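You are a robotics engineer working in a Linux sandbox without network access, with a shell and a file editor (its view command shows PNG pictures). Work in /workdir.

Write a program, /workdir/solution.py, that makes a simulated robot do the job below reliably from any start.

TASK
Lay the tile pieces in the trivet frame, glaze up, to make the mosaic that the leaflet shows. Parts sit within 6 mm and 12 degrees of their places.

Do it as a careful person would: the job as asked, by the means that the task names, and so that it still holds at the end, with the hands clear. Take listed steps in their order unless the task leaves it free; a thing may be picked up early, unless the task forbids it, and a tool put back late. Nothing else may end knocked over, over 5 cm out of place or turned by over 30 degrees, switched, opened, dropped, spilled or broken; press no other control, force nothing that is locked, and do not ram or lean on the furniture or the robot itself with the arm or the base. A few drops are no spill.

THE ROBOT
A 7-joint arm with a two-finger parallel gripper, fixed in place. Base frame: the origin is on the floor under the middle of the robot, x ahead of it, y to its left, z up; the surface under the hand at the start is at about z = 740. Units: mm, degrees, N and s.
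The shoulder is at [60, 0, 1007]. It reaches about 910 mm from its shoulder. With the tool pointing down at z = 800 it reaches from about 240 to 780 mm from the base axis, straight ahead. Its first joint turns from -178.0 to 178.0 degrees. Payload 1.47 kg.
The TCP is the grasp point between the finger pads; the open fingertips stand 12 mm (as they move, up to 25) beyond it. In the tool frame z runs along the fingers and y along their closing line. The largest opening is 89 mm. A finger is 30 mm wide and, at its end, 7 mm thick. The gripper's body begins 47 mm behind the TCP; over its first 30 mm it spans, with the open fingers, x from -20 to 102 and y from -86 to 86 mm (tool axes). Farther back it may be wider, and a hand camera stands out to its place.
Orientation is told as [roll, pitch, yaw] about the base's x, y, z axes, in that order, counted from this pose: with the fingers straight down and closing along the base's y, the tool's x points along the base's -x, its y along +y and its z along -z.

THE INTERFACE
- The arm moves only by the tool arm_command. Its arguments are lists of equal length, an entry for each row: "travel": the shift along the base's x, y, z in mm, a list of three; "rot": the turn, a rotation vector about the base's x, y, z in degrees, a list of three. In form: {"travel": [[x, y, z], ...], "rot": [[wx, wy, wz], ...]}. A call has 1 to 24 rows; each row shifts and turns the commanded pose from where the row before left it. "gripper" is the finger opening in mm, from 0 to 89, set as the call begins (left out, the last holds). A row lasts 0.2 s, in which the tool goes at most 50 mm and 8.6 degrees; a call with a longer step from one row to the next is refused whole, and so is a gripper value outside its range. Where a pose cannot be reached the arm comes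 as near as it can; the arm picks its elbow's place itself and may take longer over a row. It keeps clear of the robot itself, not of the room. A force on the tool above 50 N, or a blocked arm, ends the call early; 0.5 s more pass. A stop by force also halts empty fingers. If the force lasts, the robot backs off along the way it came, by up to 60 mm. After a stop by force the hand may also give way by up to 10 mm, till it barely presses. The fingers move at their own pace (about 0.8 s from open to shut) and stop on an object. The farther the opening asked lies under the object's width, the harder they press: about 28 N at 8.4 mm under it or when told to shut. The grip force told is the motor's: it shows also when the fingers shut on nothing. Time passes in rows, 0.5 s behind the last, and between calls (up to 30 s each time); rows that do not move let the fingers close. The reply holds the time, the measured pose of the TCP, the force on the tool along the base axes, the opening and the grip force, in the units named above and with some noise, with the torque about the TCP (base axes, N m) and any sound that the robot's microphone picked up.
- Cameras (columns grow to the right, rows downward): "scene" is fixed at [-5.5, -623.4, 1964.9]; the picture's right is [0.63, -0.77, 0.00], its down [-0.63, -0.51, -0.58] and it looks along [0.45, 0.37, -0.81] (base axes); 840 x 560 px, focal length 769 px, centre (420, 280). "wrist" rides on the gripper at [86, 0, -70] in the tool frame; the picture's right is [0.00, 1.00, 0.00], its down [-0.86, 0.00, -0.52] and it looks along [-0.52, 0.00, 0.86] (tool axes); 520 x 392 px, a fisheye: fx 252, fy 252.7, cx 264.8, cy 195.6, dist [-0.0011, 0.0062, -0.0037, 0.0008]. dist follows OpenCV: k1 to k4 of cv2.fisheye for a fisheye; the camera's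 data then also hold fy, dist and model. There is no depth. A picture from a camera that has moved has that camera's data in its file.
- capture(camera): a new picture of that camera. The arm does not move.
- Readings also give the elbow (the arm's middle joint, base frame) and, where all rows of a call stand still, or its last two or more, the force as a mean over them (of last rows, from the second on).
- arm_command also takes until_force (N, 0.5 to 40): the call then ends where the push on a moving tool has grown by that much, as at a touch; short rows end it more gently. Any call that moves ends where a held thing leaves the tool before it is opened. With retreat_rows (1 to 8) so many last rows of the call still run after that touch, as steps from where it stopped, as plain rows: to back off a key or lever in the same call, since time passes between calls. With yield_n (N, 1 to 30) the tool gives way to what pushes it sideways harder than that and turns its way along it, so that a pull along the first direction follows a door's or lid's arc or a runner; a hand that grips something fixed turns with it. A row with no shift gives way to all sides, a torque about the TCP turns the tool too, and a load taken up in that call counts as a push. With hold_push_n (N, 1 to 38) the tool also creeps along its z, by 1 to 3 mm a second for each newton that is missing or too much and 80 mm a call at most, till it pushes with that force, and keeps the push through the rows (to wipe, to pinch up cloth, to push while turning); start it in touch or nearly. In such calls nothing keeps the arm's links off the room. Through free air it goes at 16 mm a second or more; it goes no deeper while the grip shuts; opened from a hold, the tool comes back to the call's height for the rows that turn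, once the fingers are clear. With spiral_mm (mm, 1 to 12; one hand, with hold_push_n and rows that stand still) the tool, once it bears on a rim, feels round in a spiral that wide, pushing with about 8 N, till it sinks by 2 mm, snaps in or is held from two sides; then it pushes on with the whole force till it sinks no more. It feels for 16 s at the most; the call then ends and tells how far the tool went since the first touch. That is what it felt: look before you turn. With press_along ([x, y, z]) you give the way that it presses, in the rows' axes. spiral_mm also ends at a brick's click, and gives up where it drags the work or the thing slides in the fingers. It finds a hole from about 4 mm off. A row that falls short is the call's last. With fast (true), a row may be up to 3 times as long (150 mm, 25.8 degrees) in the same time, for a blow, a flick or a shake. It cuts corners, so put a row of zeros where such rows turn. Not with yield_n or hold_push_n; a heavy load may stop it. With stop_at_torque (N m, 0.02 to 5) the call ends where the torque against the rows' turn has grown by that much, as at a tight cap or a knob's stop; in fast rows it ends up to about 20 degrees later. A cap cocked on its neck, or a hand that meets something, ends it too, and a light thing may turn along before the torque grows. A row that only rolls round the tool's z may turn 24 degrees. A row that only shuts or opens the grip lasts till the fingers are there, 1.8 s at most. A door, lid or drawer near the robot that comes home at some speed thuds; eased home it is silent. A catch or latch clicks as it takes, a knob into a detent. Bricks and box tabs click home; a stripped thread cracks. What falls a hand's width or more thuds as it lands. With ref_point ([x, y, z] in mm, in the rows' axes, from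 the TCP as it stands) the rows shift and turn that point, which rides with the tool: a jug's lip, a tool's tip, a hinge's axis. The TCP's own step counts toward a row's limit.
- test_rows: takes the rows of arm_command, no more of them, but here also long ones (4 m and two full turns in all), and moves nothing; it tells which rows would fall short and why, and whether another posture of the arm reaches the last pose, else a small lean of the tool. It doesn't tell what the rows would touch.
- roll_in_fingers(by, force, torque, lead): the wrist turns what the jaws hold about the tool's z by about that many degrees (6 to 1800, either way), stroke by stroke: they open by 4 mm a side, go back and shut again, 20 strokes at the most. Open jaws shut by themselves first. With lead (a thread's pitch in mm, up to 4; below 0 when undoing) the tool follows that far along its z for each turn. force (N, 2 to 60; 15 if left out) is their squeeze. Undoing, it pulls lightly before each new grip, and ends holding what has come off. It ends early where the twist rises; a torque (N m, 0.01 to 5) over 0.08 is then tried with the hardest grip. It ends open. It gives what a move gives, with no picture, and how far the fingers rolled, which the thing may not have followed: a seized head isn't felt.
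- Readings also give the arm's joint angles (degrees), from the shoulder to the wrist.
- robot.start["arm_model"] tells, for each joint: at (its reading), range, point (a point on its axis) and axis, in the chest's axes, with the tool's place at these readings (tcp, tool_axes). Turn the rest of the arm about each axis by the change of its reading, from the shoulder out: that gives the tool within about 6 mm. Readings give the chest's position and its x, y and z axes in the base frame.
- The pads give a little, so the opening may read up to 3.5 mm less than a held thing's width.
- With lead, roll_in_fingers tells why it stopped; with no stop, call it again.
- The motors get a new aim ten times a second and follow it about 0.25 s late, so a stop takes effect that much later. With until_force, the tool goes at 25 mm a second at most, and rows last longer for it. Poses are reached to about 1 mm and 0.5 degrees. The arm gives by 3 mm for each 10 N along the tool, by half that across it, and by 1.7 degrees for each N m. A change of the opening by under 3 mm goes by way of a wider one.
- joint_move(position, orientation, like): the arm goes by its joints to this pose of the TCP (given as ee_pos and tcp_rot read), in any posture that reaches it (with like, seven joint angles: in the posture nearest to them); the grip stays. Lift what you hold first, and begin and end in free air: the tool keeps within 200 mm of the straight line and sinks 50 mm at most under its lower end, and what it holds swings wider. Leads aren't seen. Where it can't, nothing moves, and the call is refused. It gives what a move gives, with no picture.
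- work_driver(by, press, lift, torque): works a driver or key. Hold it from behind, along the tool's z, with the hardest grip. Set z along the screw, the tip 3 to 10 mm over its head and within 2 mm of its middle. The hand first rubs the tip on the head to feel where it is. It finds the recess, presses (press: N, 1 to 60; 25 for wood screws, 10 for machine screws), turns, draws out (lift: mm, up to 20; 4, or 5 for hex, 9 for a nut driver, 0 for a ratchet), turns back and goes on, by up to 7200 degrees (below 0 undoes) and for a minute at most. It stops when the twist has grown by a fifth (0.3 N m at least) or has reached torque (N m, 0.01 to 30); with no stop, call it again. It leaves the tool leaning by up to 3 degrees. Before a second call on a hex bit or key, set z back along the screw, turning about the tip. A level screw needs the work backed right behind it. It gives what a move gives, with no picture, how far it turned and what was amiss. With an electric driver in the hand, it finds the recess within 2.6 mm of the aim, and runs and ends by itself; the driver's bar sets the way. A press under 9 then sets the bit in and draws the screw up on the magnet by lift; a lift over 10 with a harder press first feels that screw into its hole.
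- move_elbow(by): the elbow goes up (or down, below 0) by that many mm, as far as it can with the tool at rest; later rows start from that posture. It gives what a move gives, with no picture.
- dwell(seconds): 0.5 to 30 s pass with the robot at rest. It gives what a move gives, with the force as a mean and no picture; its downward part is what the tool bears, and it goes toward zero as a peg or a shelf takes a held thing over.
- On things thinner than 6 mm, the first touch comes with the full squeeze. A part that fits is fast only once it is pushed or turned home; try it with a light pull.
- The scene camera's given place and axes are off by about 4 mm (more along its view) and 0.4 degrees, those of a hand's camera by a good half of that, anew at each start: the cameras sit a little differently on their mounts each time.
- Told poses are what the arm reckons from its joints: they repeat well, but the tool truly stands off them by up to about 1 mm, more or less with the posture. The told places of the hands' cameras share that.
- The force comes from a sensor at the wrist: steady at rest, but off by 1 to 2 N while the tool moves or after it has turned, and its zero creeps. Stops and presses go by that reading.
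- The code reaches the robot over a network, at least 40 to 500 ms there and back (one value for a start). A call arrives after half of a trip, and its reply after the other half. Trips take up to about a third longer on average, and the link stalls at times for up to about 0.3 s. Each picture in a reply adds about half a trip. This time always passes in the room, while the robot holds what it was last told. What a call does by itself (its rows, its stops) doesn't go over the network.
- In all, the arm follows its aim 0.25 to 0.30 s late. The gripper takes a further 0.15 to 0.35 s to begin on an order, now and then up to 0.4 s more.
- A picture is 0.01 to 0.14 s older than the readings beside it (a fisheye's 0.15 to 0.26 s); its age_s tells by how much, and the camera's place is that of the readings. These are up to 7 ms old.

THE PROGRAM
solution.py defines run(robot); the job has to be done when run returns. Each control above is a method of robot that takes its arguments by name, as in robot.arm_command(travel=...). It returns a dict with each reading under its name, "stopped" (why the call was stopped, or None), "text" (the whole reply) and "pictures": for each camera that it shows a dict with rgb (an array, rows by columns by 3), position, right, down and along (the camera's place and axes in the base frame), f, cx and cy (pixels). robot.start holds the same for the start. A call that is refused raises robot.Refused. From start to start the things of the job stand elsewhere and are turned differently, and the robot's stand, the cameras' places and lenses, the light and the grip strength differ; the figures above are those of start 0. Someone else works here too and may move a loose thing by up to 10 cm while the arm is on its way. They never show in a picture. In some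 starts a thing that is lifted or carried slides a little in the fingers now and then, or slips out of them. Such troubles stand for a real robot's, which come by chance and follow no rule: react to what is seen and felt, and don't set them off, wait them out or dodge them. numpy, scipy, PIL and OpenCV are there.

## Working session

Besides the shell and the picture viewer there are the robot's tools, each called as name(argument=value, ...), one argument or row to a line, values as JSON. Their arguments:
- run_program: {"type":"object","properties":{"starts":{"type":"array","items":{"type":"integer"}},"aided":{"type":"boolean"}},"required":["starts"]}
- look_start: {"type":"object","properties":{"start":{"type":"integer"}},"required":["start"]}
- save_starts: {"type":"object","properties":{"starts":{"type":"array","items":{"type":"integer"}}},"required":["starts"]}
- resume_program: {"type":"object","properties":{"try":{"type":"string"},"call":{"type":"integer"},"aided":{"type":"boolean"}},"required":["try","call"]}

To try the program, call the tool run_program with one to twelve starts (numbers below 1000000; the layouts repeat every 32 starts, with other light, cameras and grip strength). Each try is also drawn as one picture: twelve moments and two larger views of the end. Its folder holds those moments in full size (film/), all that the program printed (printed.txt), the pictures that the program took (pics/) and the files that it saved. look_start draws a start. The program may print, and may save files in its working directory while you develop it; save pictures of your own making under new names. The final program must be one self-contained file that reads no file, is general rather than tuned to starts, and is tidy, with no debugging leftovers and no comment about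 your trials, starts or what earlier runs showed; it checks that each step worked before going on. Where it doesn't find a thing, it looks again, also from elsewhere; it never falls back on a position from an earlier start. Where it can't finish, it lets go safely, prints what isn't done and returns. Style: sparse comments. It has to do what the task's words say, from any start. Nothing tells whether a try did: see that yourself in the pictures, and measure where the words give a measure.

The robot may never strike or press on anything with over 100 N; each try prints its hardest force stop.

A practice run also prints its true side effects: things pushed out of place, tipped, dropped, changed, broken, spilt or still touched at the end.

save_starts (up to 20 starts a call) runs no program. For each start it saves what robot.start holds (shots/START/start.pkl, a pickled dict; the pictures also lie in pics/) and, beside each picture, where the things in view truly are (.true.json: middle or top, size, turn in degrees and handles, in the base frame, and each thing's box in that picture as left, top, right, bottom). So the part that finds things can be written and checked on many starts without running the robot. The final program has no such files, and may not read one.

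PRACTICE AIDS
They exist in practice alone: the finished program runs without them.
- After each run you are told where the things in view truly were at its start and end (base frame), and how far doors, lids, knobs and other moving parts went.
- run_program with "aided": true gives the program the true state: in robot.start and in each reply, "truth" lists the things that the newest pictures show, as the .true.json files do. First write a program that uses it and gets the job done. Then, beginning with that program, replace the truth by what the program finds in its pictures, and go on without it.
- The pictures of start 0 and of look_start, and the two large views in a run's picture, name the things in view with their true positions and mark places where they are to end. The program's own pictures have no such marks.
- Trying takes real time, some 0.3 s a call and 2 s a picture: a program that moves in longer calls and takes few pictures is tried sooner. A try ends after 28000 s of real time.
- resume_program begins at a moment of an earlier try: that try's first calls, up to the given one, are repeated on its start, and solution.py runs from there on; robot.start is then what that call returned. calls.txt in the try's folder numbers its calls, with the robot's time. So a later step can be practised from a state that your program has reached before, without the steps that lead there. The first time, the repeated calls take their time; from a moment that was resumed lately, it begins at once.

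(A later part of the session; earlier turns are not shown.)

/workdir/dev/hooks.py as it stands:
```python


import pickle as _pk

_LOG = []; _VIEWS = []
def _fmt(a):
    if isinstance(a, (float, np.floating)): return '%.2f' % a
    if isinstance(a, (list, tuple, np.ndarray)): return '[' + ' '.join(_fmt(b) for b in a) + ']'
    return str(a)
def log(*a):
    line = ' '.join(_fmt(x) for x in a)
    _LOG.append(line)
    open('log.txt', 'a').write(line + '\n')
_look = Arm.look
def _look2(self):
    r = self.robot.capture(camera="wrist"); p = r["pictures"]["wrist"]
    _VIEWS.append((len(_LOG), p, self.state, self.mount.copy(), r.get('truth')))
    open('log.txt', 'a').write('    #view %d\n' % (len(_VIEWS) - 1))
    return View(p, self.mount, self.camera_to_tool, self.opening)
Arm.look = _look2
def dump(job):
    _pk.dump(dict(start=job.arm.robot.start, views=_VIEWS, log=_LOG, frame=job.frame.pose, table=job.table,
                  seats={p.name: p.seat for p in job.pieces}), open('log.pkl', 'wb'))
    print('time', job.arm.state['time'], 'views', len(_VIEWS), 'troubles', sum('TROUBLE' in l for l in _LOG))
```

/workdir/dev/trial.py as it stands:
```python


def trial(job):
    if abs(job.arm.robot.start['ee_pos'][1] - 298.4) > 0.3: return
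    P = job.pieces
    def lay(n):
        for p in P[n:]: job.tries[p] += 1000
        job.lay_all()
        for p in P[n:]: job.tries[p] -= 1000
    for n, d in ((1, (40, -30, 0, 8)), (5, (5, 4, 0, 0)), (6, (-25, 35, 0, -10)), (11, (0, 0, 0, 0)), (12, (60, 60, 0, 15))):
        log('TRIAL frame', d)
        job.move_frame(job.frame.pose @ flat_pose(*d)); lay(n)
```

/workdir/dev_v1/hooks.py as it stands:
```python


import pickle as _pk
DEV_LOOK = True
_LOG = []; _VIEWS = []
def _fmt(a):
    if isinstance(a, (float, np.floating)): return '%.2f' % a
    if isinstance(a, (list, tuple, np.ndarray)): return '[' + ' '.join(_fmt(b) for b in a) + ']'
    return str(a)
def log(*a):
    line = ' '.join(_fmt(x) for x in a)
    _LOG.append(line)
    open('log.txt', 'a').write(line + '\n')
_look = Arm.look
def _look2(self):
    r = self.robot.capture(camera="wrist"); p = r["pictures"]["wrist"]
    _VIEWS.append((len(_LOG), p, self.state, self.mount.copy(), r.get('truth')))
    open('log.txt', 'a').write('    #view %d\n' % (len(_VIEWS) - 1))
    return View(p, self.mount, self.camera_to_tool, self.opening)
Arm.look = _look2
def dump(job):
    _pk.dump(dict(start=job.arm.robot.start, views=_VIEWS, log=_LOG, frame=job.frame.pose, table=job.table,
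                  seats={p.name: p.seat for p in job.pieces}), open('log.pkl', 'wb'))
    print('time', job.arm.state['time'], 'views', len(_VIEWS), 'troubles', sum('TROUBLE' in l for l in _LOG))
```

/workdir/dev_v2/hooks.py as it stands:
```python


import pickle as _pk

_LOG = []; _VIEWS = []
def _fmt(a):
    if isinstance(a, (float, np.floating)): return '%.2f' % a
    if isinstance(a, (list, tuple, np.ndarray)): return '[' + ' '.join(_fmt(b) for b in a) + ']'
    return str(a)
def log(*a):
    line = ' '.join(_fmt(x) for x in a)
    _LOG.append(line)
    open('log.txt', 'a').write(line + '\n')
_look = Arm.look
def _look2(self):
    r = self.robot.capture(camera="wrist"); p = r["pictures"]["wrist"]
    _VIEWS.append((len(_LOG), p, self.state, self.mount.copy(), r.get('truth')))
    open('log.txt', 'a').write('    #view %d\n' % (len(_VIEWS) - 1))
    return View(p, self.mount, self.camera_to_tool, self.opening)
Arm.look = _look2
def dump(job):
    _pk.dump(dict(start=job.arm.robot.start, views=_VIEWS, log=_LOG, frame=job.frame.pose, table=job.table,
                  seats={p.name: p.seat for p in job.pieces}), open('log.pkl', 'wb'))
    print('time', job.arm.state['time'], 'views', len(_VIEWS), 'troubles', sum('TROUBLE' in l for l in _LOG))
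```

run_program(
  starts=[4,5,2,3],
  aided=true,
)

```text
start 4: the program ran to its end; ended at 644 s after 396 calls; force stops 0; side effects: none; picture: runs/014_start4/film.png
truly, at the start (base frame, mm): trivet frame middle [611.0, -53.0, 749.0], turned -88.0 degrees; small tile piece middle [440.0, -112.0, 745.0], turned 122.0 degrees; small tile piece middle [533.0, -246.0, 745.0], turned 171.0 degrees; small tile piece middle [582.0, 109.0, 745.0], turned 145.0 degrees; small tile piece middle [739.0, 227.0, 745.0], turned -99.0 degrees; small tile piece middle [696.0, -383.0, 745.0], turned 75.0 degrees; small tile piece middle [505.0, 94.0, 745.0], turned 96.0 degrees; small tile piece middle [678.0, 114.0, 745.0], turned -143.0 degrees; large tile piece middle [590.0, 251.0, 745.0], turned 86.0 degrees; large tile piece middle [619.0, -364.0, 745.0], turned -141.0 degrees; large tile piece middle [731.0, -234.0, 745.0], turned 113.0 degrees; large tile piece middle [769.0, 108.0, 745.0], turned -72.0 degrees; large tile piece middle [376.0, 216.0, 745.0], turned 99.0 degrees; large tile piece middle [748.0, 4.0, 745.0], turned 37.0 degrees; large tile piece middle [617.0, -206.0, 745.0], turned -3.0 degrees; knurled valve nut middle [515.0, 375.0, 747.0], turned -90.0 degrees
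truly, at the end (base frame, mm): trivet frame middle [611.0, -53.0, 749.0], turned -88.0 degrees; small tile piece middle [664.0, -122.0, 757.0], turned -88.0 degrees; small tile piece middle [654.0, -88.0, 757.0], turned -86.0 degrees; small tile piece middle [646.0, 22.0, 757.0], turned -89.0 degrees; small tile piece middle [650.0, -62.0, 757.0], turned -88.0 degrees; small tile piece middle [561.0, -37.0, 757.0], turned -86.0 degrees; small tile piece middle [575.0, -124.0, 757.0], turned -85.0 degrees; small tile piece middle [603.0, 13.0, 757.0], turned -88.0 degrees; large tile piece middle [595.0, -41.0, 757.0], turned -86.0 degrees; large tile piece middle [660.0, -14.0, 757.0], turned -89.0 degrees; large tile piece middle [562.0, -88.0, 757.0], turned -87.0 degrees; large tile piece middle [604.0, -87.0, 757.0], turned -87.0 degrees; large tile piece middle [566.0, 10.0, 757.0], turned -86.0 degrees; large tile piece middle [626.0, -119.0, 757.0], turned -87.0 degrees; large tile piece middle [624.0, -24.0, 757.0], turned -88.0 degrees; knurled valve nut middle [515.0, 375.0, 747.0], turned -90.0 degrees
14 of 14 pieces lie in their places.
time 643.9 views 107 troubles 1

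start 5: the program ran to its end; ended at 572 s after 342 calls; force stops 0; side effects: none; picture: runs/014_start5/film.png
truly, at the start (base frame, mm): trivet frame middle [608.0, -231.0, 749.0], turned -84.0 degrees; small tile piece middle [737.0, -243.0, 745.0], turned 78.0 degrees; small tile piece middle [446.0, -245.0, 745.0], turned -134.0 degrees; small tile piece middle [471.0, -366.0, 745.0], turned -1.0 degrees; small tile piece middle [803.0, 81.0, 745.0], turned -170.0 degrees; small tile piece middle [355.0, -305.0, 745.0], turned -102.0 degrees; small tile piece middle [722.0, -55.0, 745.0], turned -99.0 degrees; small tile piece middle [462.0, -113.0, 745.0], turned -178.0 degrees; large tile piece middle [764.0, -150.0, 745.0], turned 118.0 degrees; large tile piece middle [581.0, -464.0, 745.0], turned 172.0 degrees; large tile piece middle [761.0, -390.0, 745.0], turned 126.0 degrees; large tile piece middle [582.0, 37.0, 745.0], turned 156.0 degrees; large tile piece middle [681.0, 42.0, 745.0], turned -173.0 degrees; large tile piece middle [738.0, -512.0, 745.0], turned 11.0 degrees; large tile piece middle [428.0, -501.0, 745.0], turned 0.0 degrees; spout middle [677.0, 175.0, 826.0], turned 0.0 degrees
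truly, at the end (base frame, mm): trivet frame middle [608.0, -231.0, 749.0], turned -84.0 degrees; small tile piece middle [667.0, -297.0, 757.0], turned -83.0 degrees; small tile piece middle [654.0, -265.0, 757.0], turned -84.0 degrees; small tile piece middle [639.0, -155.0, 757.0], turned -87.0 degrees; small tile piece middle [647.0, -239.0, 757.0], turned -84.0 degrees; small tile piece middle [558.0, -217.0, 757.0], turned -83.0 degrees; small tile piece middle [577.0, -305.0, 757.0], turned -85.0 degrees; small tile piece middle [597.0, -165.0, 757.0], turned -84.0 degrees; large tile piece middle [592.0, -219.0, 757.0], turned -84.0 degrees; large tile piece middle [654.0, -190.0, 757.0], turned -84.0 degrees; large tile piece middle [560.0, -269.0, 757.0], turned -84.0 degrees; large tile piece middle [603.0, -265.0, 757.0], turned -84.0 degrees; large tile piece middle [560.0, -170.0, 757.0], turned -84.0 degrees; large tile piece middle [628.0, -296.0, 757.0], turned -84.0 degrees; large tile piece middle [620.0, -202.0, 757.0], turned -83.0 degrees; knurled valve nut middle [515.0, 175.0, 747.0], turned -90.0 degrees
14 of 14 pieces lie in their places.
time 571.7 views 92 troubles 1

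start 2: the program ran to its end; ended at 513 s after 303 calls; force stops 0; side effects: none; picture: runs/014_start2/film.png
truly, at the start (base frame, mm): trivet frame middle [625.0, -40.0, 749.0], turned -90.0 degrees; small tile piece middle [319.0, 146.0, 745.0], turned 63.0 degrees; small tile piece middle [449.0, -69.0, 745.0], turned 31.0 degrees; small tile piece middle [650.0, -335.0, 745.0], turned 50.0 degrees; small tile piece middle [788.0, -47.0, 745.0], turned 18.0 degrees; small tile piece middle [489.0, -248.0, 745.0], turned 153.0 degrees; small tile piece middle [498.0, 257.0, 745.0], turned 166.0 degrees; small tile piece middle [592.0, 149.0, 745.0], turned -104.0 degrees; large tile piece middle [666.0, 254.0, 745.0], turned -81.0 degrees; large tile piece middle [589.0, -409.0, 745.0], turned -3.0 degrees; large tile piece middle [626.0, -203.0, 745.0], turned -79.0 degrees; large tile piece middle [456.0, 58.0, 745.0], turned -52.0 degrees; large tile piece middle [746.0, 134.0, 745.0], turned -154.0 degrees; large tile piece middle [821.0, -325.0, 745.0], turned 103.0 degrees; large tile piece middle [771.0, -192.0, 745.0], turned 149.0 degrees; knurled valve nut middle [515.0, 375.0, 747.0], turned -90.0 degrees
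truly, at the end (base frame, mm): trivet frame middle [625.0, -40.0, 749.0], turned -90.0 degrees; small tile piece middle [676.0, -111.0, 757.0], turned -89.0 degrees; small tile piece middle [668.0, -77.0, 757.0], turned -91.0 degrees; small tile piece middle [665.0, 33.0, 757.0], turned -91.0 degrees; small tile piece middle [664.0, -50.0, 757.0], turned -91.0 degrees; small tile piece middle [578.0, -22.0, 757.0], turned -88.0 degrees; small tile piece middle [588.0, -109.0, 757.0], turned -88.0 degrees; small tile piece middle [621.0, 29.0, 757.0], turned -91.0 degrees; large tile piece middle [611.0, -26.0, 757.0], turned -90.0 degrees; large tile piece middle [676.0, -3.0, 757.0], turned -90.0 degrees; large tile piece middle [575.0, -73.0, 757.0], turned -90.0 degrees; large tile piece middle [618.0, -72.0, 757.0], turned -89.0 degrees; large tile piece middle [583.0, 26.0, 757.0], turned -89.0 degrees; large tile piece middle [638.0, -106.0, 757.0], turned -90.0 degrees; large tile piece middle [640.0, -10.0, 757.0], turned -90.0 degrees; knurled valve nut middle [515.0, 375.0, 747.0], turned -90.0 degrees
14 of 14 pieces lie in their places.
time 513.0 views 84 troubles 0

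start 3: the program ran to its end; ended at 434 s after 290 calls; force stops 0; side effects: none; picture: runs/014_start3/film.png
truly, at the start (base frame, mm): trivet frame middle [587.0, -73.0, 749.0], turned -178.0 degrees; small tile piece middle [431.0, 107.0, 745.0], turned -121.0 degrees; small tile piece middle [528.0, -256.0, 745.0], turned 65.0 degrees; small tile piece middle [746.0, -49.0, 745.0], turned -180.0 degrees; small tile piece middle [604.0, 232.0, 745.0], turned -9.0 degrees; small tile piece middle [436.0, -183.0, 745.0], turned -41.0 degrees; small tile piece middle [533.0, 66.0, 745.0], turned -71.0 degrees; small tile piece middle [702.0, 227.0, 745.0], turned -126.0 degrees; large tile piece middle [438.0, 359.0, 745.0], turned 103.0 degrees; large tile piece middle [680.0, -230.0, 745.0], turned -131.0 degrees; large tile piece middle [814.0, -273.0, 745.0], turned -68.0 degrees; large tile piece middle [542.0, 318.0, 745.0], turned -94.0 degrees; large tile piece middle [535.0, 187.0, 745.0], turned 75.0 degrees; large tile piece middle [726.0, 123.0, 745.0], turned -105.0 degrees; large tile piece middle [533.0, -380.0, 745.0], turned 84.0 degrees; spout middle [677.0, 425.0, 826.0], turned 0.0 degrees
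truly, at the end (base frame, mm): trivet frame middle [587.0, -73.0, 749.0], turned -178.0 degrees; small tile piece middle [519.0, -127.0, 757.0], turned -179.0 degrees; small tile piece middle [553.0, -117.0, 757.0], turned -177.0 degrees; small tile piece middle [663.0, -108.0, 757.0], turned -179.0 degrees; small tile piece middle [579.0, -113.0, 757.0], turned -178.0 degrees; small tile piece middle [602.0, -25.0, 757.0], turned -177.0 degrees; small tile piece middle [516.0, -39.0, 757.0], turned -176.0 degrees; small tile piece middle [655.0, -65.0, 757.0], turned -177.0 degrees; large tile piece middle [599.0, -58.0, 757.0], turned -178.0 degrees; large tile piece middle [626.0, -122.0, 757.0], turned -177.0 degrees; large tile piece middle [553.0, -23.0, 757.0], turned -179.0 degrees; large tile piece middle [555.0, -66.0, 757.0], turned -178.0 degrees; large tile piece middle [650.0, -29.0, 757.0], turned -179.0 degrees; large tile piece middle [522.0, -90.0, 757.0], turned -178.0 degrees; large tile piece middle [616.0, -87.0, 757.0], turned -176.0 degrees
14 of 14 pieces lie in their places.
time 433.8 views 83 troubles 0
```

```bash
cd /workdir; cat > dev/brief.sh <<'E'
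#!/bin/bash
# only the unusual lines of a log
awk '/#view|there \[|  grip|  over|gaps|  hover/ {next}
/  frame/ && $2>0.6 {next}
/  held/ && $2>0.8 {next}
/  seat/ && $5>0.85 && $NF<3.0 {next}
/  check/ && $5>0.85 && $NF<3.0 {next}
/  down/ && !/stopped/ {next}
/^(small|large) .* piece [0-9]/ {k=$1$2; if(k!=last){last=k; pend=$0; next}}
{if(pend!=""){print pend; pend=""} print}' "$1/log.txt" | cut -c1-190
E
chmod +x dev/brief.sh; for s in 4 5 2 3; do echo == $s; dev/brief.sh runs/014_start$s; done
```

```text
== 4
  find [436 0 0] [[610.31 -52.50] [592.62 584.07] [591.21 531.67]]
touch 739.74 [0.10 0.10 0.20]
calib 0.76 [610.67 -52.89 739.74] -87.62
missing []
TRIAL frame [40 -30 0 8]
large green piece 47.90
  TROUBLE the fingers shut on nothing
large green piece 64.00
  examine 7 [[0.96 643.10 -331.00 749.33 1.06]]
large green piece 68.00
  frame 0.04 51 [2.85 -0.01] 0.12 0.12
  aside 643.42 -331.50 None [0.00 -0.20 -0.30]
  find [196] [[610.37 -53.04]]
large green piece 101.20
TRIAL frame [5 4 0 0]
small yellow piece 128.80
  frame 0.54 85 [1.33 -3.10] 0.35 0.10
  aside 583.36 104.78 None [-0.10 0.10 -0.20]
  find [254 182] [[610.62 -53.26] [610.56 -53.26]]
small yellow piece 166.70
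small red piece 195.20
  down [-0.25 -0.25] 0.00 lift 0.90 stopped in row 10: the force o [-0.35 -0.42 0.64] -0.11 [0.50 0.00 0.50]
small blue piece 251.10
TRIAL frame [-25 35 0 -10]
large white piece 283.10
  frame 0.08 161 [-0.25 -1.73] 0.02 0.37
  aside 617.72 -203.70 None [0.00 0.00 -0.50]
  find [412 0] [[610.57 -53.11] [616.80 -52.97]]
large white piece 316.90
TRIAL frame [0 0 0 0]
large yellow piece 368.40
  down [0.00 -0.50] 0.00 lift 0.50 stopped in row 11: the force o [-0.35 -0.12 0.20] -0.13 [0.00 0.00 0.00]
large red piece 422.00
  update small red piece 1.00 [0.91 0.26] 0.72
large orange piece 450.90
TRIAL frame [60 60 0 15]
small orange piece 482.80
  frame 0.14 161 [-4.07 -0.66] 0.23 0.96
  aside 505.41 96.58 None [0.10 -0.20 -0.50]
  find [769 0 0 0 0 0] [[610.29 -52.88] [639.23 -82.01] [594.28 -79.97] [618.47 -49.14] [628.33 -74.86] [591.95 -83.60]]
small orange piece 520.80
small green piece 582.00
  aside 540.00 -435.00 None [0.00 -0.20 -0.30]
small green piece 606.20
== 5
  find [331 0 0 0] [[608.12 -230.69] [613.84 440.73] [196.95 -63.96] [594.31 483.63]]
touch 740.24 [-0.50 0.40 1.10]
calib 0.78 [607.83 -232.29 740.24] -84.03
missing []
small red piece 111.40
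  seat small red piece 0.80 drift [0.00 0.20] 0.61 off 0.56
  examine 6 [[0.91 669.56 -297.84 763.49 1.74]]
small blue piece 168.20
  aside 450.00 30.00 stopped in row 4: the force on the tool changed by as much as was asked; the commanded pose now lies on the row's line, as far along as the tool got [0.30 0.10 0.00]
small blue piece 194.20
large teal piece 305.90
  TROUBLE there is no clear way
large teal piece 305.90
  examine 7 [[0.98 741.59 -512.93 750.98 0.49]]
large teal piece 313.20
  aside 435.00 0.00 None [0.00 0.00 -0.60]
large teal piece 339.10
large red piece 370.80
  slide small teal piece [1.90 1.38] -0.90 [597.05 -157.26 790.05 72.90 16.00] 30.61 True [-0.35 -0.14 0.05 -0.02 0.00] [0.00 0.20 0.00]
  slid [1.25 1.36 4.25 -1.08 -0.20]
large red piece 393.60
large blue piece 482.90
  aside 360.00 -420.00 None [0.00 0.20 -0.20]
large blue piece 508.20
== 2
  find [314] [[626.66 -43.50]]
touch 739.94 [0.20 0.10 -0.20]
calib 0.77 [624.99 -40.64 739.94] -90.08
missing []
small red piece 118.70
  seat small red piece 0.73 drift [-0.88 0.52] 1.34 off 0.71
  examine 4 [[0.89 679.22 -111.53 763.51 1.55]]
small teal piece 243.00
  update small blue piece 0.91 [-0.10 -0.90] -0.51
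large teal piece 300.80
  aside 480.00 -360.00 None [0.10 -0.40 0.10]
large teal piece 326.40
large red piece 357.80
  update small red piece 1.00 [1.15 0.17] 0.16
  update small blue piece 1.00 [0.12 1.02] -0.01
small green piece 475.50
  seat small green piece 1.00 drift [0.72 2.04] 2.05 off 3.49
  check small green piece 1.00 0.34 off 3.30
== 3
  find [222 0 0] [[588.14 -79.07] [612.92 757.72] [600.55 490.39]]
touch 740.54 [-0.10 0.10 0.10]
calib 0.78 [587.81 -73.47 740.54] -177.51
missing []
small yellow piece 74.30
  seat small yellow piece 0.70 drift [0.45 -0.92] -2.41 off 2.23
  examine 5 [[1.00 665.55 -112.00 764.08 1.43]]
small white piece 124.90
  down [-0.25 -0.25] 0.00 lift 0.50 stopped in row 10: the force o [0.04 -0.36 3.06] -0.11 [-0.30 0.10 0.00]
small teal piece 212.70
  update small blue piece 0.87 [-0.09 -1.23] -0.00
large yellow piece 237.00
  update small blue piece 1.00 [-0.04 0.98] -0.14
large red piece 292.80
  seat large red piece 0.79 drift [0.46 -0.07] -1.30 off 1.76
  examine 6 [[0.89 649.56 -25.26 763.10 2.16]]
```

```bash
cd /workdir && ls && ls dev runs | head -80 && cat build.sh && wc -l dev/p*.py solution.py
```

```text
build.sh
dev
dev_v1
dev_v2
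out
pics
runs
shots
solution.py
start0
dev:
base.py
brief.sh
bundle.py
calcheck.py
cam.py
ed.py
gen_mosaic.py
hooks.py
leaf.py
lib.py
lint.py
p0_head.py
p0_mosaic.py
p1_geom.py
p2_arm.py
p3_view.py
p4_fit.py
p5_find.py
p6_plan.py
p7_job.py
shape.py
stats.py
t1.py
t2.py
t3.py
t4.py
t5.py
t_survey.py
trial.py
trial_drop.py

runs:
002_start1
004_start0
005_start1
005_start7
005_start9
006_start0
007_start11
007_start13
007_start6
007_start7
007_start8
008_start9
009_start9
010_start13
010_start9
011_start11
011_start13
011_start6
011_start9
012_start0
012_start1
012_start14
012_start5
012_start7
012_start8
013_start5
014_start2
014_start3
014_start4
014_start5
#!/bin/bash
cd /workdir
if [ "$1" = final ]; then cat dev/p[0-9]_*.py | grep -v '#DEV$' > solution.py
elif [ "$1" = trial ]; then cat dev/p[0-9]_*.py dev/hooks.py dev/trial.py > solution.py
else cat dev/p[0-9]_*.py dev/hooks.py > solution.py; fi
python -c "import ast;ast.parse(open('solution.py').read())" && wc -l solution.py
    13 dev/p0_head.py
    16 dev/p0_mosaic.py
   159 dev/p1_geom.py
    86 dev/p2_arm.py
    63 dev/p3_view.py
   230 dev/p4_fit.py
   204 dev/p5_find.py
   276 dev/p6_plan.py
   742 dev/p7_job.py
  1825 solution.py
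  3614 total
```

```bash
cd /workdir && cat dev/p0_head.py dev/p0_mosaic.py dev/p1_geom.py dev/p2_arm.py
```

```text
"""Lays the tile pieces in the trivet frame, step by step as the leaflet shows.

The hand camera finds the frame, the pieces and whatever stands in the way. Each piece is
gripped by its upper half, measured in the fingers against the frame, lowered into its place
and checked there. Lengths are in mm, angles in degrees, poses are 4 x 4 matrices.
"""
from collections import Counter, namedtuple

import cv2
import numpy as np
from scipy.spatial.transform import Rotation

# The leaflet's view from above, about the frame's middle, in the order of its steps.
MOSAIC = [
    ("large", "green", [(-56.5, 31.9), (-4.9, 45.0), (-7.9, 68.6), (-66.3, 68.6)]),
    ("small", "yellow", [(-88.6, 10.9), (-58.6, 29.0), (-69.1, 68.6), (-88.6, 68.6)]),
    ("small", "red", [(57.0, 33.5), (88.6, 48.1), (88.6, 68.6), (54.0, 68.6)]),
    ("small", "white", [(18.5, 15.7), (54.4, 32.2), (51.2, 68.6), (29.5, 68.6)]),
    ("small", "blue", [(2.7, 8.5), (15.3, 14.3), (26.7, 68.6), (-5.1, 68.6)]),
    ("large", "white", [(-44.5, -13.2), (0.0, 7.2), (-4.5, 42.3), (-55.8, 29.3)]),
    ("small", "teal", [(-88.6, -33.5), (-47.0, -14.4), (-57.9, 26.2), (-88.5, 7.7)]),
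    ("large", "yellow", [(9.2, -29.8), (56.0, -38.8), (41.3, 23.2), (16.9, 12.0)]),
    ("large", "teal", [(50.8, -5.2), (88.6, -18.0), (88.6, 45.0), (43.8, 24.4)]),
    ("large", "red", [(-88.6, -68.6), (-44.2, -68.6), (-43.4, -15.7), (-88.6, -36.5)]),
    ("large", "orange", [(-40.8, -28.5), (4.4, -40.8), (13.8, 10.6), (-40.6, -14.5)]),
    ("small", "orange", [(65.9, -68.6), (88.6, -68.6), (88.6, -20.9), (51.6, -8.4)]),
    ("large", "blue", [(2.2, -68.6), (63.1, -68.6), (56.7, -41.7), (8.8, -32.5)]),
    ("small", "green", [(-41.4, -68.6), (-0.6, -68.6), (3.9, -43.6), (-40.9, -31.3)]),
]
HUES = {"red": (-15, 15), "orange": (13, 33), "yellow": (35, 58), "green": (80, 145),
        "teal": (152, 205), "blue": (205, 260)}
TABLE, THICK, BEVEL = 740.0, 10.0, 0.7
FRAME_OUT, FRAME_IN, FLOOR, RIM = (98.0, 78.0), (90.0, 70.0), 12.0, 17.0
LEAFLET_WIDTH, LEAFLET_HEIGHT, LEAFLET_LEAN = 420.0, 297.0, 30.0

SHOULDER = np.array([60.0, 0.0, 1007.0])
UPPER_ARM, FOREARM, STRETCH, FOLD, LEAST_BEND = 298.0, 351.0, 643.0, 250.0, 21.0
WRIST_BACK, WRIST_SIDE, ROLL_LIMIT = 247.0, 76.0, 158.0
PAD, MAX_OPENING = 15.0, 89.0
LENS = np.array([86.0, 0.0, -70.0])

GRID = 3.0
CELLS = np.stack(np.meshgrid(np.arange(180.0, 1060.0, GRID), np.arange(-780.0, 780.0, GRID),
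                             indexing="ij"), -1)


# ---------------------------------------------------------------- geometry

def wrap(angle):
    return (angle + 180.0) % 360.0 - 180.0


def unit(v):
    return v / (np.linalg.norm(v, axis=-1, keepdims=True) + 1e-12)


def direction(angle):
    a = np.radians(angle)
    return np.stack([np.cos(a), np.sin(a)], -1)


def bearing(v):
    return np.degrees(np.arctan2(v[..., 1], v[..., 0]))


def rigid(axes, origin):
    T = np.eye(4)
    T[:3, :3], T[:3, 3] = axes, origin
    return T


def flat_pose(x, y, z, yaw):
    c, s = direction(yaw)
    return rigid([[c, -s, 0], [s, c, 0], [0, 0, 1]], [x, y, z])


def step_pose(d):
    return rigid(Rotation.from_rotvec(d[3:6], degrees=True).as_matrix(), d[:3])


def inv(T):
    return rigid(T[:3, :3].T, -T[:3, :3].T @ T[:3, 3])


def apply(T, points):
    return points @ T[:3, :3].T + T[:3, 3]


def yaw_of(T):
    return float(bearing(T[:2, 0]))


def slope_of(T):
    return float(np.degrees(np.arccos(np.clip(T[2, 2], -1, 1))))


def levelled(T, z):
    return flat_pose(T[0, 3], T[1, 3], z, yaw_of(T))


def apart(A, B):
    return float(np.linalg.norm(A[:2, 3] - B[:2, 3])), abs(wrap(yaw_of(A) - yaw_of(B)))


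def at_height(xy, z):
    xy = np.asarray(xy, float)
    return np.concatenate([xy, np.broadcast_to(z, xy.shape[:-1])[..., None]], -1)


def rectangle(x0, x1, y0, y1):
    return np.array([[x0, y0], [x1, y0], [x1, y1], [x0, y1]], float)


def normals_of(outline):
    along = unit(np.roll(outline, -1, 0) - outline)
    return np.stack([along[:, 1], -along[:, 0]], 1)


def along_outline(outline, spacing):
    return np.concatenate([
        np.linspace(a, b, int(np.linalg.norm(b - a) / spacing) + 1, endpoint=False)
        for a, b in zip(outline, np.roll(outline, -1, 0))])


class Prism:
    """A convex outline between two heights, as half-spaces in the base frame."""

    def __init__(self, T, outline, low, high, grow=0.0):
        sides = normals_of(outline)
        normals = np.vstack([at_height(sides, 0.0), [[0, 0, 1], [0, 0, -1]]])
        limits = np.r_[(sides * outline).sum(1), high, -low] + grow
        self.normals = normals @ T[:3, :3].T
        self.limits = limits + self.normals @ T[:3, 3]

    def gap(self, points):
        return (points @ self.normals.T - self.limits).max(-1)

    def hides(self, eye, points):
        rate = (points - eye) @ self.normals.T
        rate[np.abs(rate) < 1e-9] = 1e-9
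        cross = (self.limits - self.normals @ eye) / rate
        enter = np.where(rate < 0, cross, 0.0).max(-1)
        leave = np.where(rate > 0, cross, 1.0).min(-1)
        return enter < leave


def tip_depth(opening):
    """How far the fingertips stand beyond the TCP; they swing on 55 mm links."""
    return np.sqrt(55.0 ** 2 - (opening / 2 - 9.0) ** 2) - 29.8


def azimuth(points):
    return bearing(points[..., :2] - SHOULDER[:2])


def tool_axes(heading, tilt):
    """Heading: where the camera's side points. Tilt: how far the fingers lean that way."""
    heading, tilt = np.broadcast_arrays(heading, tilt)
    h, t = direction(heading), direction(tilt)
    x = at_height(h * t[..., :1], t[..., 1])
    z = at_height(h * t[..., 1:], -t[..., 0])
    return np.stack([x, np.cross(z, x), z], -1)


def stance(point, roll, tilt):
    """A tool pose as x, y, z, heading, tilt, given by the wrist's roll from straight outward."""
    point = np.asarray(point, float)
    return np.r_[point, azimuth(point) - roll, tilt]


def stance_pose(s):
    return rigid(tool_axes(s[3], s[4]), s[:3])


def stance_of(T):
    heading = azimuth(T[:3, 3]) + wrap(bearing(T[:2, 1]) + 90.0 - azimuth(T[:3, 3]))
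    return np.r_[T[:3, 3], heading, np.degrees(np.arcsin(T[2, 0]))]


def raised(s, dz):
    return s + np.array([0, 0, dz, 0, 0])


def between(a, b, mm=40.0, degrees=8.0):
    count = max(np.linalg.norm(b[:3] - a[:3]) / mm, np.linalg.norm(b[3:] - a[3:]) / degrees)
    return np.linspace(a, b, int(count) + 2)[1:]


# ---------------------------------------------------------------- arm

class Arm:
    def __init__(self, robot):
        self.robot = robot
        self.state = robot.start
        self.mount = np.eye(4)
        self.camera_to_tool = inv(camera_pose(robot.start["pictures"]["wrist"])) @ self.pose

    @property
    def pose(self):
        turn = Rotation.from_euler("xyz", self.state["tcp_rot"], degrees=True).as_matrix()
        return rigid(turn @ np.diag([-1.0, 1.0, -1.0]), self.state["ee_pos"])

    @property
    def stance(self):
        T = self.pose
        near = azimuth(T[:3, 3]) - self.state["joint angles"][6]
        heading = near + wrap(bearing(T[:2, 1]) + 90.0 - near)
        return np.r_[T[:3, 3], heading, np.degrees(np.arcsin(T[2, 0]))]

    @property
    def opening(self):
        return float(self.state["grip_width"])

    def follow(self, poses, rest=0, **options):
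        """Goes through the poses, one a row; returns why it was stopped, or None."""
        chain = [self.pose] + list(poses)
        chain += chain[-1:] * rest
        rows = [((b[:3, 3] - a[:3, 3]).tolist(),
                 Rotation.from_matrix(b[:3, :3] @ a[:3, :3].T).as_rotvec(degrees=True).tolist())
                for a, b in zip(chain, chain[1:])]
        for first in range(0, len(rows), 24):
            travel, rot = map(list, zip(*rows[first:first + 24]))
            stopped = self.call(self.robot.arm_command, travel=travel, rot=rot, **options)
            if stopped:
                return stopped
        return None

    def go(self, *stances, mm=40.0, **options):
        path = [self.stance]
        for s in stances:
            path.extend(between(path[-1], s, mm))
        return self.follow([stance_pose(s) for s in path[1:]], **options)

    def shift(self, target, mm=40.0, **options):
        here = self.pose
        turn = Rotation.from_matrix(target[:3, :3] @ here[:3, :3].T).as_rotvec(degrees=True)
        travel = target[:3, 3] - here[:3, 3]
        count = int(max(np.linalg.norm(travel) / mm, np.linalg.norm(turn) / 6.0)) + 1
        poses = [rigid(Rotation.from_rotvec(turn * f, degrees=True).as_matrix() @ here[:3, :3],
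                       here[:3, 3] + travel * f) for f in np.arange(1, count + 1) / count]
        return self.follow(poses, **options)

    def rise(self, dz, **options):
        return self.shift(flat_pose(0, 0, dz, 0) @ self.pose, **options)

    def grip(self, opening):
        opening = float(np.clip(opening, 0.0, MAX_OPENING))
        return self.follow([], rest=5, gripper=opening)

    def call(self, control, **arguments):
        """Works one of the robot's controls; returns why it was stopped or refused, or None."""
        try:
            self.state = control(**arguments)
        except self.robot.Refused as refusal:
            return str(refusal)
        return self.state["stopped"]

    def tidy_posture(self):
        """Keeps the elbow up and, by a move high over the table, the wrist bent the usual way."""
        if abs(self.state["joint angles"][4]) > 100.0:
            high = raised(self.stance, max(TABLE + 300.0 - self.stance[2], 0.0))
            home = np.r_[460.0, 0.0, TABLE + 320.0]
            self.go(raised(self.stance, 60.0), np.r_[(high[:2] + home[:2]) / 2, high[2:]])
            self.call(self.robot.joint_move, position=home.tolist(), orientation=[0, 0, 180],
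                      like=[0, -15, 0, 115, 0, 80, 0])
            log('  unflip', self.state["joint angles"])  #DEV
        if abs(self.state["joint angles"][2]) > 18.0:
            self.call(self.robot.move_elbow, by=150)

    def look(self):
        picture = self.robot.capture(camera="wrist")["pictures"]["wrist"]
        return View(picture, self.mount, self.camera_to_tool, self.opening)
```

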